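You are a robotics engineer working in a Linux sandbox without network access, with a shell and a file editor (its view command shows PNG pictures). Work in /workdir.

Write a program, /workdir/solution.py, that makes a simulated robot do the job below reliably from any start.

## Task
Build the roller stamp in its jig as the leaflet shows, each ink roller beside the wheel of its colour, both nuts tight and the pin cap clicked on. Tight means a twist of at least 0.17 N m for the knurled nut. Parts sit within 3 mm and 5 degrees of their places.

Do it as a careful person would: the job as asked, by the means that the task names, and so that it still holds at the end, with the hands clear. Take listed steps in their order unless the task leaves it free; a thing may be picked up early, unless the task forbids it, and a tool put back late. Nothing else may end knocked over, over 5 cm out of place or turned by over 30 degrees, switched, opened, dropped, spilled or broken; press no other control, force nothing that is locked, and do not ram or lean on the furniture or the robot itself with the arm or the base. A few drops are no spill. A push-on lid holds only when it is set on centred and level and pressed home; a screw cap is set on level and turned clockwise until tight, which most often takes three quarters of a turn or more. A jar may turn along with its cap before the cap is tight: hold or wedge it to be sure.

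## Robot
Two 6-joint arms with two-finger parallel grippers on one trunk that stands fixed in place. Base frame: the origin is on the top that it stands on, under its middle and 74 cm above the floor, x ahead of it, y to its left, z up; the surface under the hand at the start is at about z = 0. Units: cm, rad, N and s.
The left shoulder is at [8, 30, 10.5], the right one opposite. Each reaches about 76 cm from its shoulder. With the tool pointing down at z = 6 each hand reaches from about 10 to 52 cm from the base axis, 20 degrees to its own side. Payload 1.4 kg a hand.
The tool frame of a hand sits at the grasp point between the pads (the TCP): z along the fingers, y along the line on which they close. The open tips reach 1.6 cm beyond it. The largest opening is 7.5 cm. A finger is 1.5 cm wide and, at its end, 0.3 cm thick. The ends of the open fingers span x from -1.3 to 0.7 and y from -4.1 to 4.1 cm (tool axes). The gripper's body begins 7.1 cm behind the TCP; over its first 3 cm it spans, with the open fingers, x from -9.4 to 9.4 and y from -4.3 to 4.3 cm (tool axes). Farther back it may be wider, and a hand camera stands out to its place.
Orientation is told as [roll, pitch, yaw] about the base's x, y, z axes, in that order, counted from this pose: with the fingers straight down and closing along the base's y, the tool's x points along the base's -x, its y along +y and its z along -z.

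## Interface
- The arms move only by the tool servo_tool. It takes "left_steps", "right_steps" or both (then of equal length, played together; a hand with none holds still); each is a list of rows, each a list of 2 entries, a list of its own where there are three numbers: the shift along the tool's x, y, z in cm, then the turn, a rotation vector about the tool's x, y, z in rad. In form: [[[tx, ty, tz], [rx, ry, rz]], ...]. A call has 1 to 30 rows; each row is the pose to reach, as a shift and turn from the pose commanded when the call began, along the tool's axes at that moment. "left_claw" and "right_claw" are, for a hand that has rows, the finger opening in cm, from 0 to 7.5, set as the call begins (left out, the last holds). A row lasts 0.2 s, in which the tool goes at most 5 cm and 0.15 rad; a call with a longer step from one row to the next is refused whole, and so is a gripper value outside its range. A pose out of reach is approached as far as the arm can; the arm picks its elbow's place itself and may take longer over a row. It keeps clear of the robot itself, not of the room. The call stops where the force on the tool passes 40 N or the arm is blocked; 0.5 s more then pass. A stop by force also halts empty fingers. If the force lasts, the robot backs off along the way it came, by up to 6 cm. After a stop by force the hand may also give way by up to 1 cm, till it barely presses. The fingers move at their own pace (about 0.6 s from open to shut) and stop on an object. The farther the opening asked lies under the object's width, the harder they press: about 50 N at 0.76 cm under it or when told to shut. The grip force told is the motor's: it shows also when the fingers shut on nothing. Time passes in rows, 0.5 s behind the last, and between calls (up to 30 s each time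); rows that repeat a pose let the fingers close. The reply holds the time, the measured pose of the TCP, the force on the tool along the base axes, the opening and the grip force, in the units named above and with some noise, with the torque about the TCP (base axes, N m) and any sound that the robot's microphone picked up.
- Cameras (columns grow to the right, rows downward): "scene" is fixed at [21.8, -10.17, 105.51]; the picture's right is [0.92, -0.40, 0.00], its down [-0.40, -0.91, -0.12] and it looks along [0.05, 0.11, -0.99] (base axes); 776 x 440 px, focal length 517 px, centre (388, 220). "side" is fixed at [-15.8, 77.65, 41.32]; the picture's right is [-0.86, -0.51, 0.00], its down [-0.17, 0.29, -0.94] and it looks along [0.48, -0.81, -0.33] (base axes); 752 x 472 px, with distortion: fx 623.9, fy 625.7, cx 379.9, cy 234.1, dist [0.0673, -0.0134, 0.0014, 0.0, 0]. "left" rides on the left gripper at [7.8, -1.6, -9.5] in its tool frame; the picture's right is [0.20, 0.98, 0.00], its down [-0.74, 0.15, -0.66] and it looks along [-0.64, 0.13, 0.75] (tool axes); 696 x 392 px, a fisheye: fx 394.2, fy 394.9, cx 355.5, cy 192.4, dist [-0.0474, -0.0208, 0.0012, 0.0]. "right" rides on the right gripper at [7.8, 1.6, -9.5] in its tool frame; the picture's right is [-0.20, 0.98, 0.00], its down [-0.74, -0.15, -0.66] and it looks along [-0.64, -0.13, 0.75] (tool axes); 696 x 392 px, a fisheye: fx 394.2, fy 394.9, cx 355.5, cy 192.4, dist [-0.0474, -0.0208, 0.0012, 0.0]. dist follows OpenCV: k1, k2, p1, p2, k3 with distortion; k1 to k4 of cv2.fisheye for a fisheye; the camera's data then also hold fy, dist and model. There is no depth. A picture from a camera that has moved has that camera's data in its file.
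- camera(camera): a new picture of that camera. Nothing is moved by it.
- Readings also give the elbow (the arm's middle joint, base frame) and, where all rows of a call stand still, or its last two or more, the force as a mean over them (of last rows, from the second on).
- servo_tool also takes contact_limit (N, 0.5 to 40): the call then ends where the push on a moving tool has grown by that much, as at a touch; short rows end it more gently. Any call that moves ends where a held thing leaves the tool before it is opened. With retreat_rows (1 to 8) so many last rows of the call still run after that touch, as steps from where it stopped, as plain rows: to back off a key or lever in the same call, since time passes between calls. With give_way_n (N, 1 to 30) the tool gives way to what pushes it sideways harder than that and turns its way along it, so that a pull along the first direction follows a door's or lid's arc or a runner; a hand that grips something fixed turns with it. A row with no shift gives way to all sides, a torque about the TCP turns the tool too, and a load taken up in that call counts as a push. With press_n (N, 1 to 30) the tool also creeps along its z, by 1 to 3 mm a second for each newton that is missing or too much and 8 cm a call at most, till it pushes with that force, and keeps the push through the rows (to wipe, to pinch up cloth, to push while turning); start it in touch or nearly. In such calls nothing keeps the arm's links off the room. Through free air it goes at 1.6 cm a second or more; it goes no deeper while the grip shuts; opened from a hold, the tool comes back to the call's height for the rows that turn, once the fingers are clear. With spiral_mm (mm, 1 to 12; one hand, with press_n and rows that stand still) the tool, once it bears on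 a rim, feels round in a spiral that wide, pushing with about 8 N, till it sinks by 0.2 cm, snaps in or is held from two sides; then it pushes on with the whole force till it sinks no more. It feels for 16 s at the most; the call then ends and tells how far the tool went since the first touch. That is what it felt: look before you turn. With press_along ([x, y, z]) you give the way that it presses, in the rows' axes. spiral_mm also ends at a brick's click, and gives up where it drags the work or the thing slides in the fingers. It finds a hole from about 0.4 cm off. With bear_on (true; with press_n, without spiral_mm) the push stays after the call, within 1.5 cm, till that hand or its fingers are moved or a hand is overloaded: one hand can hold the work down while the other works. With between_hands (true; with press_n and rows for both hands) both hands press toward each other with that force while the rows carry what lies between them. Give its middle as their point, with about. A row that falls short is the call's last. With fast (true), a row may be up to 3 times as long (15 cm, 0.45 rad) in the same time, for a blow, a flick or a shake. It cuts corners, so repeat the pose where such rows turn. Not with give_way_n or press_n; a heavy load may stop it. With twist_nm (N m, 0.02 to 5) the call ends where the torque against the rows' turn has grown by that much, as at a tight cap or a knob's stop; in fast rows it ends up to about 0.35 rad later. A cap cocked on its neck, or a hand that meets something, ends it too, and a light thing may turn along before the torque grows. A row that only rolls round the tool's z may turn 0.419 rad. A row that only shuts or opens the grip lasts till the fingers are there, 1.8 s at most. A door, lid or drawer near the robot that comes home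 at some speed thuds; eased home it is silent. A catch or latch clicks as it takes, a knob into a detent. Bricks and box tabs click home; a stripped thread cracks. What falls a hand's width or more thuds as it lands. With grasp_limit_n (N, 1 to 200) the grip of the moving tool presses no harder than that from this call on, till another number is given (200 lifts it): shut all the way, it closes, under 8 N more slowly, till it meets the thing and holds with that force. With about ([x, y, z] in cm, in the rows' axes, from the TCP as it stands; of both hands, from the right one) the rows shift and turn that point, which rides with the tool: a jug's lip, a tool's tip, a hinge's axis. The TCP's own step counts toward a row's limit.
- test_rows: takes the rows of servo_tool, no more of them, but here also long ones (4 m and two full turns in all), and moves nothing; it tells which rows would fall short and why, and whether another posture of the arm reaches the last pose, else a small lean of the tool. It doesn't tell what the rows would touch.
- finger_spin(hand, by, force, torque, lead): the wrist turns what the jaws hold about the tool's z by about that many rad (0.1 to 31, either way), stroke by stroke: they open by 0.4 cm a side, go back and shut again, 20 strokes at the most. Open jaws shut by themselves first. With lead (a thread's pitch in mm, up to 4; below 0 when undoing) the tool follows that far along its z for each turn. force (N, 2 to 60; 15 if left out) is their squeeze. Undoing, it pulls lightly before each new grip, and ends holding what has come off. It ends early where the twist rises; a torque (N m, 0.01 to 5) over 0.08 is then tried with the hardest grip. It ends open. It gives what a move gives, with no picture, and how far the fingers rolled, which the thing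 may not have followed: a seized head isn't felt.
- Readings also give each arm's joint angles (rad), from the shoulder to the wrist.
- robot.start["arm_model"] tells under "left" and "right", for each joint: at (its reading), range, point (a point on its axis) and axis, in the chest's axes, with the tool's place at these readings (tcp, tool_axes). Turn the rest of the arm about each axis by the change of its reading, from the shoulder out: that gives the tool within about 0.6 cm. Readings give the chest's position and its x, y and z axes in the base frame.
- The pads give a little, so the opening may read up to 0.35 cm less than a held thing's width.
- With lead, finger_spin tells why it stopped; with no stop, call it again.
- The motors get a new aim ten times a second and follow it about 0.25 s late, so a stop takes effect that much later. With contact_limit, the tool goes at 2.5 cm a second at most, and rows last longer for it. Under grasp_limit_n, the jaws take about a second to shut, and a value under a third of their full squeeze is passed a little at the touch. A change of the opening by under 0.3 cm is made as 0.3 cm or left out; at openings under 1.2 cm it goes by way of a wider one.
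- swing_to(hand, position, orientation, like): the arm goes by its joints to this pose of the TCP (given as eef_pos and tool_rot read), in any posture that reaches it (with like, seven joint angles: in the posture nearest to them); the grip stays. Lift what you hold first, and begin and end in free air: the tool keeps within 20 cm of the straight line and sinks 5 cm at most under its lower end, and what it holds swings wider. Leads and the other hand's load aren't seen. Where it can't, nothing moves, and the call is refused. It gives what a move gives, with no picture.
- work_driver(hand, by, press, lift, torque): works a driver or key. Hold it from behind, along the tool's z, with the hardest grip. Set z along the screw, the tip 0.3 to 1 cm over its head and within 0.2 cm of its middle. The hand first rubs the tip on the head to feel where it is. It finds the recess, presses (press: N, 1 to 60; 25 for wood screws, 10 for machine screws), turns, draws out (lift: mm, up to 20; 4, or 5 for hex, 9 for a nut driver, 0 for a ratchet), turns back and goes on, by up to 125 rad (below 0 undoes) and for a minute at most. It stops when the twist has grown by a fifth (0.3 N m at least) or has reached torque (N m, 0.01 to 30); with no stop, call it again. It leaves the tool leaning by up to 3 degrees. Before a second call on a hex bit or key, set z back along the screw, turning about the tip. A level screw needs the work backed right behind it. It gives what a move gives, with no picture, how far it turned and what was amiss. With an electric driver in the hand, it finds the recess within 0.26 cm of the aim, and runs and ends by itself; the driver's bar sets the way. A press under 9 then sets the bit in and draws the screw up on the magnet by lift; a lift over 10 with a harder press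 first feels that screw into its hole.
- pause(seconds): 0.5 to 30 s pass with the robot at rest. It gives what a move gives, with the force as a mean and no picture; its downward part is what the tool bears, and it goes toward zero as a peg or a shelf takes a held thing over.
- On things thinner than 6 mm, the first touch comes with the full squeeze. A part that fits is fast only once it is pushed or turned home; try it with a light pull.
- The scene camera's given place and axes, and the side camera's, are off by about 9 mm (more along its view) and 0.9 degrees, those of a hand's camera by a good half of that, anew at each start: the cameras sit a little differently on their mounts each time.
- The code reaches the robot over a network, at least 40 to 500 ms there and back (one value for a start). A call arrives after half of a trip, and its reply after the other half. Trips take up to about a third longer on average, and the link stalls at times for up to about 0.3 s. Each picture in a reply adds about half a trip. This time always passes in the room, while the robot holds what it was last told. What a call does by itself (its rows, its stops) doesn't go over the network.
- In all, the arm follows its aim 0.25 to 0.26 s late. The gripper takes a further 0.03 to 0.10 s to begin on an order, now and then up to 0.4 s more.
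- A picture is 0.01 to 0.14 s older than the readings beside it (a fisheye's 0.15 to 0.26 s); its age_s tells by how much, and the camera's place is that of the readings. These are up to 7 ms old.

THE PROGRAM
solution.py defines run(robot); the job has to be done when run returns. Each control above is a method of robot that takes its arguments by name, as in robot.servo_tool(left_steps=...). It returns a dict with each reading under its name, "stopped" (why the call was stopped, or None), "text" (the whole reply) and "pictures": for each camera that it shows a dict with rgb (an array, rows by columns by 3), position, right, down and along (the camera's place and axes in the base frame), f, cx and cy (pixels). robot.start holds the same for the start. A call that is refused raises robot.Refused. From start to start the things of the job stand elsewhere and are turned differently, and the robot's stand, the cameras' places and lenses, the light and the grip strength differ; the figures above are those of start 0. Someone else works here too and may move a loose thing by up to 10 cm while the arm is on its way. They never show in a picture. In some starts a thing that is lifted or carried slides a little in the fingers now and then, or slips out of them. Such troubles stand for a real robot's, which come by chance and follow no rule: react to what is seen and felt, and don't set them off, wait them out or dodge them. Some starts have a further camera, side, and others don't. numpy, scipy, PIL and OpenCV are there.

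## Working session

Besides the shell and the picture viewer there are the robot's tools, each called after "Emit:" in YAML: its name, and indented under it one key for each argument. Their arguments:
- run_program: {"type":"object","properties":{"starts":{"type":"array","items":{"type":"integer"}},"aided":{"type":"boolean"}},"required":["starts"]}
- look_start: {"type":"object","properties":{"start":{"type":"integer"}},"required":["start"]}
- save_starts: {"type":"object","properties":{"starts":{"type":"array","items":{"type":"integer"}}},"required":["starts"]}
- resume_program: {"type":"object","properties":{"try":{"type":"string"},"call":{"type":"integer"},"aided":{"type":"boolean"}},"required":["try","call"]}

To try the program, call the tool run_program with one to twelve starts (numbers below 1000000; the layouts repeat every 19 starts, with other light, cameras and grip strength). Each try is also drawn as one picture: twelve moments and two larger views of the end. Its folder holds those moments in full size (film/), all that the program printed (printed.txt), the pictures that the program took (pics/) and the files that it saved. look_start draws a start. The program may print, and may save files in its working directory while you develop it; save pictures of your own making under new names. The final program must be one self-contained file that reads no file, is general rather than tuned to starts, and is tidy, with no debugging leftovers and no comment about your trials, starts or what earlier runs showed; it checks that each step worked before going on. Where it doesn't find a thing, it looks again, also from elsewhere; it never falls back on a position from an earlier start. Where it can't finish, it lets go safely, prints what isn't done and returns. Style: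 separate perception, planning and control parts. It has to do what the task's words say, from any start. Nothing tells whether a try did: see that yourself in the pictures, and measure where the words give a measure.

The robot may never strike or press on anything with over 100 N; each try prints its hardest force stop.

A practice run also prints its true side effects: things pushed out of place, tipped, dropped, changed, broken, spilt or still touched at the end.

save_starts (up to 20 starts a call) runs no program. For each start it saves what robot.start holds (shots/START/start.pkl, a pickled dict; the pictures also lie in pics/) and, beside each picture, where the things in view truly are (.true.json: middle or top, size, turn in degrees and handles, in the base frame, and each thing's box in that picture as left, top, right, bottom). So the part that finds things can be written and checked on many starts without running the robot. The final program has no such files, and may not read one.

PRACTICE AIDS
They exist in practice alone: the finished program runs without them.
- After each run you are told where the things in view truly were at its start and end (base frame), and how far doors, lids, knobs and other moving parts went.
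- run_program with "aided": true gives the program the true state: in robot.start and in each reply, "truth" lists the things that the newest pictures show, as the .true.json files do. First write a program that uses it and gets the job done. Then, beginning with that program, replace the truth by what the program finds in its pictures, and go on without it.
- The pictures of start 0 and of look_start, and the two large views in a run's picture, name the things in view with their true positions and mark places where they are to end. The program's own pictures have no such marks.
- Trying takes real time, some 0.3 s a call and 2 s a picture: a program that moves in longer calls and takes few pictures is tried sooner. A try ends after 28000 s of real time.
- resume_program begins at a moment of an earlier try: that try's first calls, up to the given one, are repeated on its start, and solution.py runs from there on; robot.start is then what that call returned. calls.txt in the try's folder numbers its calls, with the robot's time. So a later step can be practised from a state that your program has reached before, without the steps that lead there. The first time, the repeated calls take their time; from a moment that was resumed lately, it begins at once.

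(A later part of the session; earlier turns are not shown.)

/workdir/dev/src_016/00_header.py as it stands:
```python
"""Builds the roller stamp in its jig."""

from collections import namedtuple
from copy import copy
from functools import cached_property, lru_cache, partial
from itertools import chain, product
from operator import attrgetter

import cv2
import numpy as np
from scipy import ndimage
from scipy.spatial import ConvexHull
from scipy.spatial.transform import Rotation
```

```bash
cd /workdir && cat src/00_header.py src/10_geometry.py src/15_solids.py src/20_things.py
```

```text
"""Builds the roller stamp in its jig."""

from collections import Counter, namedtuple
from copy import copy
from functools import cached_property, lru_cache, partial
from itertools import chain, product
from operator import attrgetter

import cv2
import numpy as np
from scipy import ndimage
from scipy.spatial import ConvexHull
from scipy.spatial.transform import Rotation

# ======================================================================================
# Geometry: poses are 4 x 4 matrices, lengths are in cm
# ======================================================================================

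UP = np.array([0.0, 0.0, 1.0])
TOOL_DOWN = np.diag([-1.0, 1.0, -1.0])


def rot(vector):
    return Rotation.from_rotvec(vector).as_matrix()


def rot_log(matrix):
    return Rotation.from_matrix(matrix).as_rotvec()


def pose(position=(0, 0, 0), axes=None):
    out = np.eye(4)
    out[:3, 3] = position
    if axes is not None:
        out[:3, :3] = axes
    return out


def flat_pose(x, y, yaw=0.0, z=0.0):
    return pose((x, y, z), rot([0, 0, yaw]))


def small_pose(step):
    """The pose for a shift (first three numbers) and a rotation vector (last three)."""
    return pose(step[:3], rot(step[3:6]))


def pose_step(origin, target):
    """The shift and turn, in the axes of `origin`, that lead to `target`."""
    relative = inverse(origin) @ target
    return np.r_[relative[:3, 3], rot_log(relative[:3, :3])]


def inverse(frame):
    return pose(-frame[:3, :3].T @ frame[:3, 3], frame[:3, :3].T)


def apply(frame, points):
    return np.asarray(points, float) @ frame[:3, :3].T + frame[:3, 3]


def shifted(frame, shift):
    return pose(frame[:3, 3] + shift, frame[:3, :3])


def unit(vectors):
    return vectors / (np.linalg.norm(vectors, axis=-1, keepdims=True) + 1e-12)


def apart(frame, other):
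    """The level distance between two poses."""
    return np.linalg.norm(frame[:2, 3] - other[:2, 3])


def heading(frame):
    return np.arctan2(frame[1, 0], frame[0, 0])


def wrap(angle):
    return (angle + np.pi) % (2 * np.pi) - np.pi


def jacobian(function, x, step=1e-4):
    base = function(x)
    return np.stack([(function(x + step * e) - base) / step for e in np.eye(len(x))], -1)


class Kinematics:
    """Closed-form kinematics of one arm, for single poses or stacks of them."""

    JOINTS = [0, 1, 3, 4, 5, 6]
    SQUARE = np.array([0, 0, np.pi / 2, np.pi / 2, np.pi / 2, 0])

    def __init__(self, start, side):
        model = start["arm_model"][side]
        self.limits = np.array(model["range"])[self.JOINTS]
        points = np.array(model["point"] + [model["tcp"]])[self.JOINTS + [7]]
        points = points + np.round(start["chest position"], 1)
        axes = unit(np.array(model["axis"])[self.JOINTS])
        for j, turn in enumerate(self.SQUARE - np.array(model["at"])[self.JOINTS]):
            spin = rot(axes[j] * turn)
            points[j + 1:] = (points[j + 1:] - points[j]) @ spin.T + points[j]
            axes[j + 1:] = axes[j + 1:] @ spin.T
        self.hand = np.sign(axes[0, 2])
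        self.base = np.r_[points[0, :2], 0.0]
        wrist = np.array([points[5, 0], points[5, 1], points[4, 2]])
        self.links = np.diff([self.base, *points[1:4], wrist], axis=0) * [1, 0, 1]
        self.tool = TOOL_DOWN @ (points[6] - wrist) * [1, 0, 1]
        self.stand = np.eye(4)

    def displaced(self, step):
        """The same arm, shifted and leaning a little about its foot."""
        other = copy(self)
        other.stand = pose(self.base) @ small_pose(step) @ pose(-self.base)
        return other

    def chain(self, q):
        """The tool's pose, and the points of shoulder, elbow, wrist pitch and wrist centre."""
        q = np.asarray(q, float) - self.SQUARE
        swing = self.hand * q[..., 0]
        pitch = np.cumsum(q[..., :4] * [0, 1, 1, 1], axis=-1)
        out = np.cumsum(np.cos(pitch) * self.links[:, 0] + np.sin(pitch) * self.links[:, 2], -1)
        high = np.cumsum(np.cos(pitch) * self.links[:, 2] - np.sin(pitch) * self.links[:, 0], -1)
        points = self.base + np.stack([out * np.cos(swing)[..., None], out * np.sin(swing)[..., None], high], -1)
        angles = np.stack([pitch[..., 3], -self.hand * q[..., 4], -self.hand * q[..., 5]], -1)
        axes = rot(swing[..., None] * UP) @ Rotation.from_euler("YXZ", angles).as_matrix() @ TOOL_DOWN
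        frame = np.zeros(q.shape[:-1] + (4, 4))
        frame[..., :3, :3] = axes
        frame[..., :3, 3] = points[..., 3, :] + axes @ self.tool
        frame[..., 3, 3] = 1
        return self.stand @ frame, apply(self.stand, points)

    def forward(self, q):
        return self.chain(q)[0]

    def loads(self, q):
        """How hard the arm's weight turns each joint, in units of what is usual there."""
        tool, (shoulder, elbow, wrist, centre) = self.chain(q)
        out, hand = rot(self.hand * q[0] * UP)[0] * [1, -1, 0], apply(tool, (-2, 0, -9))
        return np.array([0, (1.2 * elbow + 1.3 * wrist + 0.75 * hand - 3.25 * shoulder) @ out / 100,
                         (0.8 * wrist + 0.75 * hand - 1.55 * elbow) @ out / 40, (hand - wrist) @ out / 10,
                         np.cross(out, hand - centre)[2] * self.hand / 10, 0])

    def solve(self, frame):
        """Joint angles for a pose, and their least room to a limit (negative: out of reach)."""
        frame = inverse(self.stand) @ frame
        axes = frame[..., :3, :3]
        wrist = frame[..., :3, 3] - axes @ self.tool - self.base
        swing = np.arctan2(wrist[..., 1], wrist[..., 0])
        local = rot(-swing[..., None] * UP) @ axes @ TOOL_DOWN
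        pitch, roll, spin = np.moveaxis(Rotation.from_matrix(local).as_euler("YXZ"), -1, 0)
        shoulder, upper, fore, drop = self.links
        out = np.hypot(wrist[..., 0], wrist[..., 1]) - shoulder[0] - np.sin(pitch) * drop[2]
        high = wrist[..., 2] - shoulder[2] - np.cos(pitch) * drop[2]
        a, b, span = np.linalg.norm(upper), np.linalg.norm(fore), np.hypot(out, high)
        stretch = (span ** 2 - a ** 2 - b ** 2) / (2 * a * b)
        bend = np.arccos(np.clip(stretch, -1, 1))
        lean = np.arctan2(out, high) - np.arctan2(b * np.sin(bend), a + b * np.cos(bend))
        q2 = lean - np.arctan2(upper[0], upper[2])
        q3 = lean + bend - np.arctan2(fore[0], fore[2]) - q2
        q = np.stack([self.hand * swing, q2, q3, pitch - q2 - q3, -self.hand * roll, -self.hand * spin], -1)
        q = q + self.SQUARE
        room = np.minimum(q - self.limits[:, 0], self.limits[:, 1] - q).min(-1)
        return q, np.minimum(room, 3 * (0.95 - stretch))


class Camera:
    """A camera's lens (pinhole, radial or fisheye) and its pose as the robot tells it."""

    def __init__(self, picture):
        axes = np.column_stack([picture["right"], picture["down"], picture["along"]])
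        self.told = pose(picture["position"], rot(rot_log(axes)))
        self.focal = np.array([picture["f"], picture.get("fy", picture["f"])])
        self.centre = np.array([picture["cx"], picture["cy"]])
        self.fisheye = picture.get("model") == "fisheye"
        dist = np.asarray(picture.get("dist", np.zeros(4)), float)
        self.terms = np.r_[dist[:4][::-1] if self.fisheye else dist[:2][::-1], 1.0]
        self.size = np.array(picture["rgb"].shape[1::-1])

    def project(self, points):
        """Pixels of points that are given in the camera's own axes."""
        off = np.hypot(points[..., 0], points[..., 1]) + 1e-9
        angle = np.minimum(np.arctan2(off, points[..., 2]), 1.25)
        radius = angle if self.fisheye else np.tan(np.minimum(angle, 1.0))
        radius = radius * np.polyval(self.terms, radius ** 2)
        return points[..., :2] * (radius / off)[..., None] * self.focal + self.centre

    def rays(self, pixels):
        """Unit rays through pixels, in the camera's own axes."""
        plane = (np.asarray(pixels, float) - self.centre) / self.focal
        seen = np.hypot(plane[..., 0], plane[..., 1]) + 1e-9
        radius = seen
        for _ in range(8):
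            radius = np.minimum(seen / np.polyval(self.terms, radius ** 2), 1.3)
        angle = radius if self.fisheye else np.arctan(radius)
        return np.concatenate([plane * (np.sin(angle) / seen)[..., None], np.cos(angle)[..., None]], -1)

    def shows(self, pixels, border=0.0):
        return np.all((pixels >= border) & (pixels <= self.size - 1 - border), axis=-1)


class Solid:
    """A convex body of one material: it hides things, shows an outline and can be bumped into."""

    def __init__(self, corners, material="any", traced=True):
        hull = ConvexHull(corners)
        self.corners, self.material, self.traced = hull.points, material, traced
        self.planes, face = np.unique(np.round(hull.equations, 6) + 0.0, axis=0, return_inverse=True)
        face = face.ravel()
        pairs = [(*np.delete(simplex, k), face[i], face[j])
                 for i, (simplex, beside) in enumerate(zip(hull.simplices, hull.neighbors))
                 for k, j in enumerate(beside) if face[i] < face[j]]
        self.edges = np.array(pairs)

    def moved(self, frame, traced=None):
        other = copy(self)
        other.corners = apply(frame, self.corners)
        normals = self.planes[:, :3] @ frame[:3, :3].T
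        other.planes = np.column_stack([normals, self.planes[:, 3] - normals @ frame[:3, 3]])
        other.traced = self.traced if traced is None else traced
        return other

    def distance(self, points):
        """How far points lie outside, at least (negative inside)."""
        return (points @ self.planes[:, :3].T + self.planes[:, 3]).max(-1)

    def depth(self, rays):
        """How far unit rays from the origin go until they meet the body (inf: they miss it)."""
        out = np.full(len(rays), np.inf)
        middle = self.corners.mean(0)
        size = np.linalg.norm(self.corners - middle, axis=1).max()
        close = middle @ middle - (rays @ middle) ** 2 < size ** 2
        slope = rays[close] @ self.planes[:, :3].T
        reach = -self.planes[:, 3] / np.where(np.abs(slope) < 1e-9, 1e-9, slope)
        enter = np.where(slope < 0, reach, 0.0).max(-1)
        leave = np.where(slope >= 0, reach, np.inf).min(-1)
        out[close] = np.where((enter < leave) & (enter > 0), enter, np.inf)
        return out

    def outline(self, spacing):
        """Points on the outline as the origin sees it, `spacing` rad apart, and outward normals."""
        facing = self.planes[:, 3] > 0
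        edges = self.edges[facing[self.edges[:, 2]] != facing[self.edges[:, 3]]]
        a, b = self.corners[edges[:, 0]], self.corners[edges[:, 1]]
        ends = np.r_[0.0, np.cumsum(np.linalg.norm(unit(a) - unit(b), axis=1))]
        marks = np.arange(spacing / 2, ends[-1], spacing)
        k = np.searchsorted(ends, marks) - 1
        share = (marks - ends[k]) / (ends[k + 1] - ends[k])
        normals = unit(np.cross(a, b))[k]
        return a[k] + (b - a)[k] * share[:, None], -normals * np.sign(normals @ self.corners.mean(0))[:, None]


def box(xs, ys, zs, material="any", traced=True):
    return Solid(np.array(list(product(xs, ys, zs)), float), material, traced)


def drum(radius, zs, material="any", ys=(0.0,), x=0.0, traced=True, sides=32):
    """An upright cylinder; with several radii a barrel, with two ys a bar with round ends."""
    angles = np.linspace(0, 2 * np.pi, sides, endpoint=False)
    radii = np.broadcast_to(radius, len(zs)) * (1 + (np.pi / sides) ** 2 / 3)
    return Solid(np.array([(x + r * np.cos(a), y + r * np.sin(a), z)
                           for r, z in zip(radii, zs) for y in ys for a in angles]), material, traced)


def capsule(start, end, radius, count=48):
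    """The hull of a ball that goes from one point to another."""
    heights, angles = np.linspace(-1, 1, count), np.arange(count) * np.pi * (3 - 5 ** 0.5)
    ball = radius * np.column_stack([*(np.sqrt(1 - heights ** 2) * [np.cos(angles), np.sin(angles)]), heights])
    return Solid(np.vstack([start + ball, end + ball]), traced=False)


def moved(solids, frame, traced=None):
    return [solid.moved(frame, traced) for solid in solids]


# ======================================================================================
# The things of the job: their looks, their sizes and the leaflet's order
# ======================================================================================

# Tones are brightness, red over green and green over blue (logarithms, against the table top).
Material = namedtuple("Material", "tones light_spread hue_spread", defaults=(0.25, 0.087))
MATERIALS = {
    "table": Material((0.0, 0.0, 0.0), 0.2),
    "wood": Material((-0.3, 0.25, 0.32), 0.15),
    "stop": Material((-0.75, 0.3, 0.17), 0.15),
    "steel": Material((0.0, -0.03, -0.06), 0.6),
    "rod": Material((-0.35, 0.0, 0.0), 0.6),
    "finger": Material((-1.1, 0.0, 0.0)),
    "black": Material((-1.1, -0.03, -0.06)),
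    "bore": Material((-1.5, 0.0, 0.0), 0.3, 0.2),
    "hub": Material((0.15, 0.0, 0.0), 0.2),
    "tread": Material((-0.4, 0.15, 0.15)),
    "brass": Material((-0.4, 0.15, 0.6), 0.6, 0.15),
    "thread": Material((-1.3, 0.2, 0.75), 0.3, 0.2),
    "gloss": Material((-0.45, 0.25, 0.04), 0.6, 0.25),
    "brown": Material((-0.65, 0.3, 0.06), 0.4),
    "red": Material((-0.6, 0.95, 0.0)),
    "yellow": Material((-0.25, 0.14, 0.85)),
    "green": Material((-0.55, -0.63, 0.46)),
    "blue": Material((-0.5, -0.37, -0.55)),
    "purple": Material((-0.45, 0.35, -0.68)),
}
COLOURS = ("red", "yellow", "green", "blue", "purple")

# The jig's frame has its origin on the table under the stamp, and y along the stamp.
Rod = namedtuple("Rod", "y radius top")
AXLE, PIN, POST = Rod(6.25, 0.4, 12.3), Rod(2.57, 0.3, 12.4), Rod(-6.25, 0.4, 12.3)
RODS = (AXLE, PIN, POST)
FLOOR, COLLAR, PITCH, DECK, THREAD_PITCH = 1.6, 0.35, 1.9, 11.6, 0.125


def board_solids():
    """The jig: a board with six stops, between which the stamp's frame has a little play."""
    solids = [box((-3.97, 3.97), (-10.48, 10.48), (0, 1.16), "wood")]
    for end in (-1, 1):
        solids.append(box((-1.18, 1.18), (7.83 * end, 9.09 * end), (1.16, 1.57), "stop"))
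        for side in (-1, 1):
            solids.append(box((1.6 * side, 2.78 * side), (3.81 * end, 6.19 * end), (1.16, 1.57), "stop"))
            solids.append(drum(0.31, (1.16, 1.31), "steel", (9.6 * end,), 3.0 * side, sides=12))
    return solids


def frame_solids():
    rods = [drum(rod.radius - np.array([0, 0, 0.11]), (FLOOR, rod.top - 0.25, rod.top), "rod", (rod.y,), sides=16)
            for rod in RODS]
    return rods + [drum(1.6, (1.16, FLOOR), "steel", (AXLE.y, POST.y)),
                   drum(0.8, (FLOOR, FLOOR + COLLAR), ys=(AXLE.y,), traced=False, sides=12)]


# The leaflet's origin is on the table under the middle of its lower edge; its sheet leans back.
SHEET = pose(axes=rot([0, 0.59, 0]))


def leaflet_solid():
    """The leaflet with the room under it."""
    sheet = apply(SHEET, list(product([-0.15], (-21.3, 21.3), (0.0, 32.2))))
    return Solid(np.vstack([sheet, sheet * [1, 1, 0] + [2.0, 0, 0]]), traced=False)


def leaflet_lines():
    """Points on the lines that frame the leaflet's lower panels, and the way that each line runs."""
    rows = [(0, y, z, 0, 1, 0) for z in (1.6, 10.3, 19.0) for y in np.arange(-20, 20.1, 1.0)]
    columns = [(0, 8.08 * k, z, 0, 0, 1) for k in np.arange(-2.5, 3) for z in np.arange(2, 19, 0.8)
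               if z > 10.3 or k not in (-1.5, 0.5)]
    lines = np.array(rows + columns, float)
    return apply(SHEET, lines[:, :3]), apply(SHEET, lines[:, 3:])


def stand_solids():
    """The robot's mast and the feet of its arms, in the base frame."""
    solids = [drum(5.6, (0, 5.0), traced=False, sides=12), drum(4.2, (5.0, 30.0), x=-1.0, traced=False, sides=12)]
    for y in (-30.0, 30.0):
        solids += [box((2.3, 9.7), (y - 10.2, y + 10.2), (0, 0.6), traced=False),
                   drum(4.8, (0, 14.0), ys=(y,), x=6.0, traced=False, sides=12)]
    return solids


BOARD, FRAME, LEAFLET, STAND = board_solids(), frame_solids(), [leaflet_solid()], stand_solids()

# The room round the arms' feet, which the robot doesn't let a hand enter.
GUARDS = [guard for y in (-30.0, 30.0) for guard in
          (capsule((6, y - 7.9, 3), (6, y + 7.9, 3), 5.3, 120), capsule((6, y, 0), (6, y, 9.3), 7.3, 120))]

# Rough hulls of what stands on either side of this kit, from the jig: stamps, another kit and its leaflet.
NEIGHBOURS = [box((20, 33), (23, 37), (0, 4), traced=False), box((-30, 15), (-87, -41), (0, 4), traced=False),
              leaflet_solid().moved(pose((15, -62, 0)))]


def bore(radius, height, y=0.0, material="bore"):
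    return drum(radius, (height, height + 0.01), material, (y,), sides=20)


class Shape:
    """A kind of part, with its origin under its middle; the fingertips go `pinch` above that.

    Its looks are `solids`, or `mounted` where they differ on the stamp.
    """

    def __init__(self, name, material, radius, height, pinch, solids, ys=(0.0,), mounted=None):
        self.name, self.material, self.solids, self.mounted = name, material, solids, mounted or solids
        self.radius, self.height, self.pinch = radius, height, pinch
        self.hull = drum(radius, (0, height), ys=ys, sides=12, traced=False)


WHEELS = [Shape(f"{colour} wheel", colour, 2.45, 1.2, 0.15, [
    drum(2.3, (0, 1.19), "tread", traced=False), drum(2.15, (1.19, 1.2), colour), bore(0.45, 1.2)])
    for colour in COLOURS]
ROLLERS = [Shape(f"{colour} roller", colour, 1.2, 1.9, 0.4, [
    drum((1.05, 1.2, 1.2, 1.05), (0.28, 0.4, 1.5, 1.62), colour), drum(0.78, (0.04, 1.86), "hub"), bore(0.36, 1.86)])
    for colour in COLOURS]
SPACER = Shape("spacer", "black", 1.0, 0.7, 0.05, [drum(1.0, (0.04, 0.66), "black"), drum(0.45, (0.66, 0.67), traced=False)])
GRIP = Shape("grip", "brown", 1.5, 9.6, 4.0, [
    drum((1.43, 1.5, 1.44), (0.02, 4.8, 9.57), "brown"), drum(1.43, (9.57, 9.58), "gloss"), bore(0.49, 9.58)])
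PLATE = Shape("side plate", "steel", 1.6, 0.4, -0.4, [
    drum(1.6, (0.39, 0.4), "steel", (AXLE.y, POST.y)), drum(1.59, (0, 0.39), "stop", (AXLE.y, POST.y), traced=False),
    *(bore(rod.radius + 0.045, 0.4, rod.y) for rod in RODS)],
    ys=(AXLE.y, POST.y), mounted=[drum(1.6, (0, 0.4), "steel", (AXLE.y, POST.y))])
NUT = Shape("nut", "brass", 1.2, 1.2, 0.25, [
    drum(1.2, (0.03, 1.14), "brass"), drum(1.2, (1.14, 1.15), "brass"), bore(0.42, 1.15, material="thread")])
CAP = Shape("pin cap", "black", 0.7, 1.4, 0.35, [drum((0.7, 0.7, 0.5, 0.2), (0.03, 1.2, 1.32, 1.4), "black")])

# The side plate is laid out on two joined bars of this height.
PLATE_REST = 1.2
BARS = [box((-1.95, 1.95), (3.7 * end, 4.7 * end), (0, PLATE_REST), "wood", False) for end in (-1, 1)] + [
    box((-0.65, 0.65), (-3.7, 3.7), (0, 0.6), traced=False)]


class Step(namedtuple("Step", "shape y seat top")):
    """A part with the place of its origin in the jig, and the height at which it meets its rod."""

    @property
    def rest(self):
        """The height at which the part stays when it's let go."""
        return self.top - 0.12 if self.shape is NUT else self.seat + 0.1 * (self.shape is CAP)


def leaflet_steps():
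    steps = []
    for level, wheel in enumerate(WHEELS):
        seat = FLOOR + COLLAR + level * PITCH
        if level:
            steps.append(Step(SPACER, AXLE.y, seat - SPACER.height, AXLE.top))
        steps.append(Step(wheel, AXLE.y, seat, AXLE.top))
    steps += [Step(roller, PIN.y, FLOOR + level * PITCH, PIN.top) for level, roller in enumerate(ROLLERS)]
    return steps + [Step(GRIP, POST.y, FLOOR, POST.top), Step(PLATE, 0.0, DECK - PLATE.height, AXLE.top + 0.3),
                    Step(NUT, AXLE.y, DECK, AXLE.top), Step(NUT, POST.y, DECK, POST.top), Step(CAP, PIN.y, DECK, PIN.top)]


STEPS = leaflet_steps()

# Sections through a finger, from its tip: z, front x, back x, inner y and outer y.
FINGER = ((1.58, 0.72, -0.49, -0.013, 0.29), (-1.1, 0.72, -2.865, 0.074, 0.763),
          (-4.77, 0.7, -6.14, 0.318, 2.306), (-6.3, 0.75, -9.4, 0.35, 2.5))
TIP = np.array([0.12, 0.0, FINGER[0][0]])


@lru_cache(maxsize=None)
def finger_slabs(side):
    return [Solid(np.array([(x, side * y, z) for z, front, back, inner, outer in FINGER[k:k + 2]
                            for x, y in ((front, inner), (front, outer), (back, inner), (back, outer - 0.1))]),
                  *(("finger", True) if k < 2 else ("any", False))) for k in range(3)]


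def finger_solids(width, traced=False):
    """What a hand's camera sees of its own gripper, in the tool's axes."""
    slabs = [slab.moved(pose((0, side * width / 2, 0)), traced and slab.traced)
             for side in (-1, 1) for slab in finger_slabs(side)]
    return slabs + [box((-9.4, 0.9), (-4.5, 4.5), (-9, -5.7), traced=False)]


PARKED = np.array([-1.0, -0.6, 2.0, 1.3, np.pi / 2, 0.0])


def arm_solids(kinematics, joints):
    """Rough hulls of an arm's links and its gripper, in the base frame."""
    tool, hinges = kinematics.chain(joints)
    links = [capsule(a, b, 4.6) for a, b in zip(hinges, hinges[1:])]
    return links + moved([box((-9.4, 10.0), (-4.5, 4.5), (-16, -5.7), traced=False), *finger_solids(7.5)], tool)


def camera_mount(side):
    """The pose in which a hand's camera is meant to sit on the tool."""
    place = np.array([7.8, -1.6 if side == "left" else 1.6, -9.5])
    along, right = -unit(place + 0.34 * UP), unit(np.cross(UP, place))
    return pose(place, np.column_stack([right, np.cross(along, right), along]))
```

```bash
cd /workdir && cat src/40_calibration.py src/45_table.py src/50_planning.py
```

```text
# ======================================================================================
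# Perception: where the jig, the hands and their cameras truly are
# ======================================================================================

SIDES = ("left", "right")


class Calibration:
    """A Kalman filter over the jig, the frame in it, the part last looked at, and the errors of both arms."""

    JIG, PLAY, PART, SHAKE = np.split(np.arange(16), [3, 6, 10])
    FRAME_PLAY = np.array([0.04, 0.04, 0.005])

    # An arm's errors, as expected and how far they may be off: offsets of its joints that last, offsets
    # that hold only near the present posture, its camera's mount, its stand, and its joints' sag.
    EXPECTED = np.array([np.zeros(6)] * 4 + [[0, 0.008, 0.005, 0.01, 0.02, 0]])
    SPREAD = np.array([[0.012, 0.015, 0.015, 0.02, 0.02, 0.03], [0.0015, 0.0015, 0.002, 0.002, 0.002, 0.0025],
                       [0.4, 0.4, 0.6, 0.006, 0.006, 0.006], [0.4, 0.4, 0.25, 0.01, 0.012, 0.001],
                       [0.001, 0.008, 0.008, 0.01, 0.015, 0.001]])

    def __init__(self, start):
        self.nominal = {side: Kinematics(start, side) for side in SIDES}
        self.state = np.r_[np.zeros(16), np.tile(self.EXPECTED.ravel(), 2)]
        self.spread = np.diag(np.r_[np.zeros(16), np.tile(self.SPREAD.ravel(), 2)] ** 2)
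        self.posture = {side: np.zeros(6) for side in SIDES}

    @staticmethod
    def slots(side):
        return 16 + 30 * SIDES.index(side) + np.arange(30).reshape(5, 6)

    def restart(self, slots, values, deviations):
        self.state[slots] = values
        self.spread[slots], self.spread[:, slots] = 0.0, 0.0
        self.spread[slots, slots] = np.square(deviations)

    def expect_jig(self, rough):
        self.restart(self.JIG, (*rough[:2, 3], heading(rough)), (1.3, 1.3, 0.03))
        self.restart(self.PLAY, 0.0, self.FRAME_PLAY)

    def expect_frame_moved(self):
        self.spread[self.PLAY, self.PLAY] += self.FRAME_PLAY ** 2

    def flat(self, slots, state=None):
        return flat_pose(*(self.state if state is None else state)[slots])

    def jig(self, state=None):
        return self.flat(self.JIG, state)

    def frame(self, state=None):
        return self.jig(state) @ self.flat(self.PLAY, state)

    def part_height(self):
        return self.state[self.PART[3]]

    def errors(self, side, state):
        return (self.state if state is None else state)[self.slots(side)]

    def kinematics(self, side, state=None):
        return self.nominal[side].displaced(self.errors(side, state)[3])

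    def offsets(self, side, joints, state=None):
        lasting, local, _, _, sag = self.errors(side, state)
        return lasting + local + sag * self.nominal[side].loads(joints)

    def mount(self, side, state=None):
        return camera_mount(side) @ small_pose(self.errors(side, state)[2])

    def camera(self, view, state=None):
        joints = view.joints + self.offsets(view.side, view.joints, state)
        return self.kinematics(view.side, state).forward(joints) @ self.mount(view.side, state)

    def place(self, view):
        """Gives a hand's new picture its pose; the further the arm has moved, the less local offsets hold."""
        local = self.slots(view.side)[1]
        kept = 0.9 * np.exp(-np.linalg.norm(view.joints - self.posture[view.side]) / 0.4)
        self.posture[view.side] = view.joints
        self.state[local] *= kept
        self.spread[local] *= kept
        self.spread[:, local] *= kept
        self.spread[local, local] += (1 - kept ** 2) * self.SPREAD[1] ** 2
        view.pose = self.camera(view)

    def match(self, view, bodies, frames_at, fixed):
        """Fits bodies to a picture, given their poses in the camera's axes as a function of the state.

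        Returns the fit, and the matrix that turns its numbers into changes of the state.
        """
        self.restart(self.SHAKE, 0.0, [0.01] * 3 + [0.0007] * 3)

        def placing(state):
            return small_pose(state[self.SHAKE]) @ np.array(frames_at(state))

        values, vectors = np.linalg.eigh(self.spread)
        root = vectors * np.sqrt(np.maximum(values, 0))
        slope = jacobian(lambda state: placing(state)[:, :3].ravel(), self.state, 1e-6)
        _, sizes, ways = np.linalg.svd(slope @ root, full_matrices=False)
        gain = root @ ways[sizes > 1e-4].T
        return fit_outline(view, bodies, lambda x: placing(self.state + gain @ x), gain.shape[1], fixed), gain

    def learn(self, view, fit, gain, least):
        """Takes a fit into the state if it is well supported and not too far from what was expected."""
        if fit.support < least or fit.count < 25 or fit.x @ fit.x > 50:
            return False
        known = np.eye(len(fit.x)) - np.linalg.inv(np.eye(len(fit.x)) + fit.information)
        self.state, self.spread = self.state + gain @ fit.x, self.spread - gain @ known @ gain.T
        view.pose = self.camera(view)
        return True

    def learn_mount(self, view):
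        fingers = finger_solids(view.width, True)
        return self.learn(view, *self.match(view, [fingers], lambda state: [inverse(self.mount(view.side, state))], ()), 0.75)

    def match_jig(self, view, stamp, fixed, step=None):
        """Fits the jig with the stamp in it; with a step, also that part, wherever its rod may hold it."""
        bodies = [BOARD, stamp]
        if step:
            bodies.append(step.shape.mounted)
            slack = (step.rest - step.seat) / 2
            self.restart(self.PART, (0, step.y, 0, step.seat + slack), (0.02, 0.02, 0, slack + 0.03))

        def frames_at(state):
            frames = [self.jig(state), self.frame(state), self.frame(state) @ self.flat(self.PART, state)]
            return inverse(self.camera(view, state)) @ np.array(frames[:len(bodies)])

        return self.match(view, bodies, frames_at, fixed)

    def learn_jig(self, view, stamp, fixed, step=None):
        return self.learn(view, *self.match_jig(view, stamp, fixed, step), 0.47)

    def orient_jig(self, view, fixed):
        """Turns the jig's pose by half a turn if the picture shows the pin on the other side."""
        supports = []
        for _ in range(2):
            supports.append(self.match_jig(view, FRAME, fixed)[0].support)
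            self.state[self.JIG[2]] += np.pi
        self.state[self.JIG[2]] = wrap(self.state[self.JIG[2]] + np.pi * (supports[1] > supports[0] + 0.05))

    def learn_part(self, view, part, fixed, least):
        """The exact pose of a part that is expected roughly; None if its outline isn't there."""
        x, y, z = part.pose[:3, 3]
        self.restart(self.PART, (x, y, heading(part.pose), z), (0.6, 0.6, 0.04 * (part.shape is PLATE), 0))

        def frames_at(state):
            return [inverse(self.camera(view, state)) @ self.flat(self.PART, state)]

        return self.flat(self.PART) if self.learn(view, *self.match(view, [part.shape.solids], frames_at, fixed), least) else None
class Table:
    """What is known to stand where: the jig with the steps built so far, the leaflet, the loose parts."""

    def __init__(self, calibration):
        self.calibration = calibration
        self.parked = {side: arm_solids(calibration.nominal[side], PARKED) for side in SIDES}
        self.leaflet = self.bars = None
        self.loose, self.built, self.doubted, self.tried = [], [], [], []
        self.taken = 0

    def stamp(self, without=None):
        """The frame and what is built on it, in its own axes."""
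        return FRAME + [solid for step in self.built if step is not without
                        for solid in moved(step.shape.mounted, pose((0, step.y, step.seat)))]

    def fixtures(self):
        placed = ((LEAFLET, self.leaflet), (BARS, self.bars))
        return STAND + [solid for solids, frame in placed if frame is not None for solid in moved(solids, frame)]

    def neighbours(self):
        return moved(NEIGHBOURS, pose(self.calibration.jig()[:3, 3]))

    def hulls(self, without=()):
        """Hulls of the sightings that are sure, and of the best others as far as such parts are left."""
        left, hulls = Counter(step.shape for step in STEPS[self.taken:]), []
        left.subtract(part.shape for part in without)
        for part in sorted(self.loose, key=self.credit, reverse=True):
            if all(part is not other for other in without) and (left[part.shape] > 0 or self.credit(part) > 0.9):
                hulls.append(part.shape.hull.moved(part.pose))
                left[part.shape] -= 1
        return hulls

    def structures(self):
        """All but the loose parts, as it looks."""
        return (moved(BOARD, self.calibration.jig(), False) + moved(self.stamp(), self.calibration.frame(), False)
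                + self.fixtures())

    def obstacles(self, side=None, without=()):
        """What one hand, or both, have to keep clear of."""
        built = [step.shape.hull.moved(pose((0, step.y, step.seat))) for step in self.built]
        arms = [solid for other in SIDES if other != side for solid in self.parked[other]]
        return (moved(BOARD + FRAME + built, self.calibration.frame()) + self.fixtures() + self.neighbours()
                + self.hulls(without) + GUARDS + arms)

    def parts(self, shape):
        return [part for part in self.loose if part.shape is shape]

    def missing(self):
        """The shapes of which fewer are known to lie about than are still needed."""
        needed = [step.shape for step in STEPS[len(self.built):]]
        return [shape for shape in needed if sum(self.credit(part) > 0.7 for part in self.parts(shape)) < needed.count(shape)]

    def credit(self, part):
        """A sighting's score, less for each time that a closer look there came to nothing."""
        return part.score - 0.15 * sum(other.shape is part.shape and apart(other.pose, part.pose) < 2 for other in self.doubted)

    def replace(self, part, *others):
        self.loose = [other for other in self.loose if other is not part] + list(others)

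    def survey(self, view, robot_solids):
        """Takes in the loose parts that a picture shows and returns them; those that it lacks lose credit."""
        self.taken = len(self.built)
        shapes = list(dict.fromkeys(step.shape for step in STEPS[self.taken:]))
        seen = find_plate(view, self.structures() + robot_solids)[:1] if PLATE in shapes else []
        if seen and self.bars is None:
            self.bars = flat_pose(*seen[0].pose[:2, 3], heading(seen[0].pose))
        if seen and apart(seen[0].pose, self.bars) > 2.5:
            seen = [seen[0]._replace(pose=shifted(seen[0].pose, -UP * PLATE_REST))]
        around = self.structures() + robot_solids
        plates = [solid for part in seen or self.parts(PLATE) for solid in moved(PLATE.solids, part.pose)]
        seen += [part._replace(score=part.score - 0.15 * (not stands_free(part, self.neighbours())))
                 for part in find_round_parts(view, [shape for shape in shapes if shape is not PLATE], around + plates)]
        tops = np.array([part.pose[:3, 3] + UP * part.shape.height for part in self.loose]).reshape(-1, 3)
        earlier = [part._replace(score=part.score * (0.6 if shown else 0.98))
                   for part, shown in zip(self.loose, in_sight(view, tops, around)) if part.shape in shapes]
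        earlier = [part for part in earlier if not any(rivals(part, new) for new in seen if new.shape is part.shape)]
        self.loose = [part for part in distinct(seen + earlier) if part.score > 0.35]
        return [part for part in self.loose if any(part is new for new in seen)]
# ======================================================================================
# Planning: where the hand has room, how to hold each part, and how to get there
# ======================================================================================

TILTS = (0.0, 0.1, 0.2, 0.32, 0.45, 0.6, -0.25, -0.5)
YAWS = np.linspace(-np.pi, np.pi, 36, endpoint=False)


@lru_cache(maxsize=None)
def hand_spheres(side, width):
    """Middles and radii of spheres that fill the gripper and its camera, in the tool's axes."""
    sections, spheres = np.array(FINGER).T, []
    for z in (1.45, 1.1, 0.6, 0.0, -0.7, -1.4, -2.2, -3.1, -4.1, -5.2):
        front, back, inner, outer = (np.interp(-z, -sections[0], values) for values in sections[1:])
        radius = (outer - inner) / 2
        spheres += [(x, sign * (width / 2 + inner + radius), z, radius)
                    for x in np.linspace(back + radius, front - radius, 4 if z > 0.5 else 6) for sign in (-1, 1)]
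    spheres += [(x, y, -7.5, 1.3) for x in np.linspace(-8.1, -0.5, 5) for y in np.linspace(-3.3, 3.3, 5)]
    camera = camera_mount(side)[:3, 3]
    spheres += [(*(camera + [0.5, 0, -0.5]), 2.3)] + [(x, camera[1] * x / 8, -11.2, 1.2) for x in (0.0, 2.0, 4.0)]
    return np.array(spheres + [(-4.4, 0, z, 3.3) for z in (-11.0, -14.5)])


def load_spheres(shape, held):
    """Spheres round a part that sits in the tool's axes at `held`."""
    middles = [(0, y, z) for y in ((-6.2, -3.1, 0, 3.1, 6.2) if shape is PLATE else (0,))
               for z in np.arange(0.3, shape.height, 1.5)]
    radius = min(shape.radius, 0.8)
    ring = (shape.radius - radius) * rot(YAWS[::6, None] * UP)[:, 0]
    return np.array([(*point, radius) for middle in middles for point in apply(held, ring + middle)])


def clearance(kinematics, joints, spheres, obstacles, floor=True, enough=3.0):
    """For each row of joint angles, the least gap between the arm and the obstacles."""
    tool, hinges = kinematics.chain(joints)
    links = np.linspace(hinges[:, 1], hinges[:, 2], 5, axis=1)
    points = np.concatenate([spheres[:, :3] @ tool[:, :3, :3].transpose(0, 2, 1) + tool[:, None, :3, 3],
                             links, hinges[:, 3:]], 1)
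    radii = np.broadcast_to(np.r_[spheres[:, 3], np.full(6, 4.8)], points.shape[:2])
    gaps = np.minimum(points[..., 2] - radii, enough) if floor else np.full(radii.shape, enough)
    low, high = points - (radii + enough)[..., None], points + (radii + enough)[..., None]
    for solid in obstacles:
        least, most = solid.corners.min(0), solid.corners.max(0)
        rows = np.flatnonzero(np.all((low.min(1) < most) & (high.max(1) > least), axis=-1))
        row, column = np.nonzero(np.all((low[rows] < most) & (high[rows] > least), axis=-1))
        near = rows[row], column
        gaps[near] = np.minimum(gaps[near], solid.distance(points[near]) - radii[near])
    return gaps.min(1)


def hand_axes(tilt, yaw):
    """The tool's axes; `tilt` points the fingers away from the camera."""
    return rot(UP * yaw) @ rot([0, -tilt, 0]) @ TOOL_DOWN


def hold(shape, tilt, yaw):
    """The tool's pose on a part, in the part's frame."""
    axes = hand_axes(tilt, yaw)
    return pose(UP * (shape.pinch + 0.6 * np.sin(abs(tilt))) - axes @ TIP, axes)


def grasp(part, tilt, yaw):
    """The tool's pose on a loose part, with the fingertips kept off the table."""
    return shifted(part.pose @ hold(part.shape, tilt, yaw), UP * max(0.0, 0.03 - part.pose[2, 3] - part.shape.pinch))


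def headroom(shape):
    """How far above its grasp the hand is clear of a part."""
    return max(shape.height - shape.pinch, 1.6)


def column(frame, rises):
    """A pose at several heights."""
    return np.array([shifted(frame, UP * rise) for rise in rises])


def column_room(kinematics, tools, rises, spheres, obstacles):
    """For each tool pose and rise: the joints' room to their limits, and the gap to the obstacles."""
    joints, room = (a.reshape(len(tools), len(rises), -1) for a in
                    kinematics.solve(np.concatenate([column(tool, rises) for tool in tools])))
    gaps = np.zeros(room.shape[:2])
    reached = room[..., 0] > 0
    if reached.any():
        gaps[reached] = clearance(kinematics, joints[reached], spheres, obstacles, floor=False, enough=2.0)
    return room[..., 0], gaps


def tightness(room, gap, least=0.1):
    """A cost that grows as a joint nears its limit or the hand nears something; inf if it's too near."""
    cost = (0.06 / np.maximum(room, 0.01)) ** 2 + (0.5 / np.maximum(gap, 0.1)) ** 2 + 200 * np.maximum(0.1 - gap, 0)
    return np.where((room > 0.035) & (gap > least), cost, np.inf)


def tilt_cost(tilt):
    """Upright is best; tilted back, the camera looks down too steeply to tell heights well."""
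    return 4.0 * abs(tilt) + 3.0 * (tilt < 0)


Pick = namedtuple("Pick", "cost side tilt yaw opening part")
Place = namedtuple("Place", "cost yaw release sweep")
COST = attrgetter("cost")


def hidden_share(part, eyes, obstacles):
    """How much of a part's top is hidden from each of some points."""
    shares = np.zeros(len(eyes))
    for way in ((1, 0, 0), (0, 1, 0), (-1, 0, 0), (0, -1, 0)):
        point = apply(part.pose, 0.7 * part.shape.radius * np.array(way) + UP * part.shape.height)
        _, depth = nearest_solid(moved(obstacles, pose(-point)), unit(eyes - point))
        shares += (depth < np.linalg.norm(eyes - point, axis=1)) / 4
    return shares


def plan_picks(kinematics, side, tilt, part, obstacles, tried=()):
    """The ways to take a part off the table, or to set it down there; ways like those tried cost more."""
    shape = part.shape
    yaws = np.array([-np.pi / 2, np.pi / 2]) if shape is PLATE else YAWS
    tools = np.array([grasp(part, tilt, yaw) for yaw in yaws])
    rises = np.r_[0.0, 0.7, 1.5, np.linspace(2.5, headroom(shape) + 3.0, 3)]
    obstacles = [solid for solid in obstacles if solid.distance(part.pose[:3, 3]) < 35]
    extras = 8.0 * hidden_share(part, (tools @ camera_mount(side))[:, :3, 3] + UP * 2.0, obstacles)
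    for old in tried:
        if old.side == side and old.part.shape is shape and apart(old.part.pose, part.pose) < 2.0:
            extras += 15 * np.exp(-(wrap(yaws - old.yaw) / 0.5) ** 2 - ((tilt - old.tilt) / 0.3) ** 2)
    picks = []
    for margin, extra in ((0.8, 0.0), (0.35, 2.0)):
        opening = 2 * (shape.radius + margin)
        room, gaps = column_room(kinematics, tools, rises, hand_spheres(side, opening), obstacles)
        costs = tightness(room.min(1), gaps.min(1), -0.15) + extras + extra
        picks += [Pick(cost, side, tilt, yaw, opening, part) for cost, yaw in zip(costs, yaws) if np.isfinite(cost)]
    return sorted(picks, key=COST)


def plan_first_look(kinematics, pick, obstacles):
    """A tool pose over a pick; for a tall part it stands back, so that the camera sees all of it."""
    shape = pick.part.shape
    tool = shifted(grasp(pick.part, pick.tilt, pick.yaw), UP * (headroom(shape) + 3.0))
    back = unit(tool[:3, 0] * [1, 1, 0]) * shape.height * (shape is GRIP)
    return (first_clear(kinematics, pick.side, [shifted(tool, back * share) for share in (0.5, 0.3)], obstacles) + [tool])[0]


def plan_places(kinematics, side, tool, step, frame, obstacles):
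    """The ways to lead a part down its rod with the tool at a pose in the part's frame. Each has the
    part's yaw, the height at which the hand has to let go, and how far it can turn a nut from there."""
    shape = step.shape
    yaws = np.zeros(1) if shape is PLATE else YAWS
    tools = np.array([frame @ flat_pose(0, step.y, yaw) @ tool for yaw in yaws])
    heights = np.r_[step.top + 1.5, np.linspace(step.top, step.seat, int((step.top - step.seat) / 0.7) + 2)]
    above = [solid for solid in obstacles if solid.corners[:, 2].max() > step.seat + shape.pinch + 0.05]
    width = 2 * shape.radius + (1.6 if shape is NUT else 0.3)
    room, gaps = column_room(kinematics, tools, heights, hand_spheres(side, width), above)
    room, gaps = np.minimum.accumulate(room, 1), np.minimum.accumulate(gaps, 1)
    costs = tightness(room, gaps) + 0.3 * (heights - step.seat) + np.maximum(heights - step.seat - 4.0, 0) * 3
    costs[:, heights > max(step.top - 1.3, step.seat + 0.01)] = np.inf
    releases, costs, sweeps = heights[costs.argmin(1)], costs.min(1), np.zeros(len(yaws))
    if shape is NUT:
        free = np.cumprod([np.roll(costs < 2.5, k) for k in range(len(yaws))], axis=0)
        sweeps = (free.sum(0) - 1) * 2 * np.pi / len(yaws)
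        costs = np.where(sweeps > 0.6, costs + 8 / np.maximum(sweeps, 0.1), np.inf)
    return sorted(Place(*values) for values in zip(costs, yaws, releases, sweeps) if np.isfinite(values[0]))


class Planner:
    """Chooses the hand, the part and the grasp for a step."""

    DOUBT_COST, FAIR_COST = 40.0, 20.0

    def __init__(self, table, step):
        self.table, self.step = table, step
        self.arms = {side: table.calibration.kinematics(side) for side in SIDES}
        self.place_cost = lru_cache(maxsize=None)(self.place_cost)

    def place_cost(self, side, tilt, yaw=0.0):
        obstacles = self.table.obstacles(side, self.table.parts(self.step.shape))
        places = plan_places(self.arms[side], side, hold(self.step.shape, tilt, yaw), self.step,
                             self.table.calibration.frame(), obstacles)
        return (places[0].cost if places else np.inf) + tilt_cost(tilt)

    def picks(self, part, leaving):
        """The best way to take a part for each hand and tilt; for the plate also for each side of it."""
        obstacles, count = {side: self.table.obstacles(side, [leaving]) for side in SIDES}, 4 if part.shape is PLATE else 1
        return [pick for side, tilt in product(SIDES, TILTS)
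                for pick in plan_picks(self.arms[side], side, tilt, part, obstacles[side], self.table.tried)[:count]]

    def through(self, pick):
        """A pick with the cost of the placing that follows it."""
        return pick._replace(cost=pick.cost + self.place_cost(pick.side, pick.tilt, pick.yaw * (pick.part.shape is PLATE)))

    def relays(self, picks, spots):
        """For some spots on the table: a pick, and a way to set that part down there for a better grasp."""
        part = picks[0].part
        for spot in spots:
            ways = self.picks(part._replace(pose=flat_pose(*spot[:2], heading(self.table.calibration.jig()))), part)
            onward = min((self.through(way).cost for way in ways), default=np.inf)
            for pick, way in product(picks, ways):
                if (pick.side, pick.tilt) == (way.side, way.tilt) and (part.shape is not PLATE or pick.yaw == way.yaw):
                    yield pick._replace(cost=pick.cost + way.cost + tilt_cost(pick.tilt) + onward + 10), way

    def choose(self, spots):
        """The best pick, and where to set the part down if it can't go to its rod with that grasp."""
        options = []
        parts = sorted(self.table.parts(self.step.shape), key=self.table.credit, reverse=True)
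        for part in parts:
            doubt = self.DOUBT_COST * (self.table.credit(parts[0]) - self.table.credit(part))
            if doubt < min((pick.cost for pick, _ in options), default=np.inf):
                picks = [pick._replace(cost=pick.cost + doubt) for pick in self.picks(part, part)]
                options += [(self.through(pick), None) for pick in picks]
                if picks and min(pick.cost for pick, _ in options) > self.FAIR_COST:
                    options += self.relays(picks, spots)
        options = [option for option in options if np.isfinite(option[0].cost)]
        return min(options, key=lambda option: option[0].cost, default=(None, None))

    def regrasp(self):
        """The best hand and tilt for a part that is on its rod."""
        return min(product(SIDES, TILTS), key=lambda way: self.place_cost(*way))


def plan_spots(table, view, shape, count=6):
    """Bare spots on the table before the jig, well apart from each other, where both hands may reach."""
    jig = table.calibration.jig()[:3, 3]
    places = np.array(list(product(np.arange(12, jig[0] + 6, 2.0), np.arange(-24, 24.1, 2.0), [0.0])))
    size = np.abs(shape.hull.corners[:, :2]).max()
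    gaps = np.min([solid.distance(places + UP * 0.3) for solid in table.obstacles()], axis=0) - size
    merits = np.minimum(gaps, 6.0) - 0.25 * np.linalg.norm(places - [24.0, jig[1] / 3, 0.0], axis=1)
    merits[(gaps < 1.0) | ~find_bare_spots(view, places, size + 0.5)] = -np.inf
    spots = []
    while len(spots) < count and np.isfinite(merits.max()):
        spots.append(places[merits.argmax()])
        merits[np.linalg.norm(places - spots[-1], axis=1) < 5.0] = -np.inf
    return spots


def first_clear(kinematics, side, tools, obstacles):
    """The first of some tool poses that the arm reaches with room to spare, as a list of one or none."""
    room, gaps = column_room(kinematics, tools, [0.0], hand_spheres(side, 7.5), obstacles)
    return [tool for tool, fits in zip(tools, (room[:, 0] > 0.08) & (gaps[:, 0] > 1.5)) if fits][:1]


def plan_jig_views(kinematics, side, jig, obstacles):
    """Tool poses from which the hand's camera sees the jig, from several sides."""
    dx, dy, _ = jig[:3, 3] - kinematics.base
    views = []
    for turn, lead in ((0.0, 0.65), (0.8, 0.55), (-0.8, 0.55), (0.0, 0.45)):
        tools = [flat_pose(*jig[:2, 3], np.arctan2(dy, dx) + turn * share)
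                 @ pose((-(height - 5) * np.tan(lead + tilt), 0, height), hand_axes(tilt, 0)) @ pose(-camera_mount(side)[:3, 3])
                 for share, height, tilt in product((1.0, 0.7, 0.4), (27, 24), TILTS[:5])]
        views += first_clear(kinematics, side, tools, obstacles)
    return views


def plan_lookouts(kinematics, side, obstacles):
    """Tool poses from which the hand's camera sees the table round the arm."""
    views = []
    for swing, reach in ((-0.2, 14), (-0.2, 32), (0.4, 32), (0.4, 14), (1.0, 14), (1.0, 32)):
        tools = [flat_pose(*kinematics.base[:2], kinematics.hand * swing) @ pose((reach, 0, 19), hand_axes(tilt, 0))
                 for tilt in (-0.2, *TILTS[:6])]
        views += first_clear(kinematics, side, tools, obstacles)
    return views


def joint_path(corners, step=0.08):
    """Rows of joint angles, at most a step apart, along straight lines through some corners."""
    legs = [np.linspace(a, b, int(np.abs(b - a).max() / step) + 2)[1:] for a, b in zip(corners, corners[1:]) if (a != b).any()]
    return np.vstack(legs or corners[-1:])


def route(kinematics, start, goal, spheres, obstacles):
    """Rows of joint angles from start to goal: the shortest of some arches that keeps clear."""
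    lifts = np.array([[0, 0, 0, 0, 0, 0], [0, -0.12, -0.03, 0, 0, 0], [0, -0.3, 0.05, -0.05, 0, 0], [0, -0.6, 0.3, -0.15, 0, 0]])
    ends = clearance(kinematics, np.array([start, goal]), spheres, obstacles)
    options = []
    for up, down in product(lifts, lifts):
        corners = [start, *np.clip([start + up, goal + down], *(kinematics.limits + [0.05, -0.05]).T), goal]
        path = joint_path(corners, 0.03)
        along = np.cumsum(np.linalg.norm(np.diff(kinematics.forward(np.vstack([start, path]))[:, :3, 3], axis=0), axis=1))
        wanted = np.minimum(np.minimum(ends[0] + 0.2 * along, ends[1] + 0.2 * (along[-1] - along)) - 0.3, 2.5)
        lack = max(0.0, (wanted - clearance(kinematics, path, spheres, obstacles)).max())
        options.append((200 * lack + along[-1], len(options), corners))
        if not lack and len(options) == 1:
            break
    return joint_path(min(options)[2])
```

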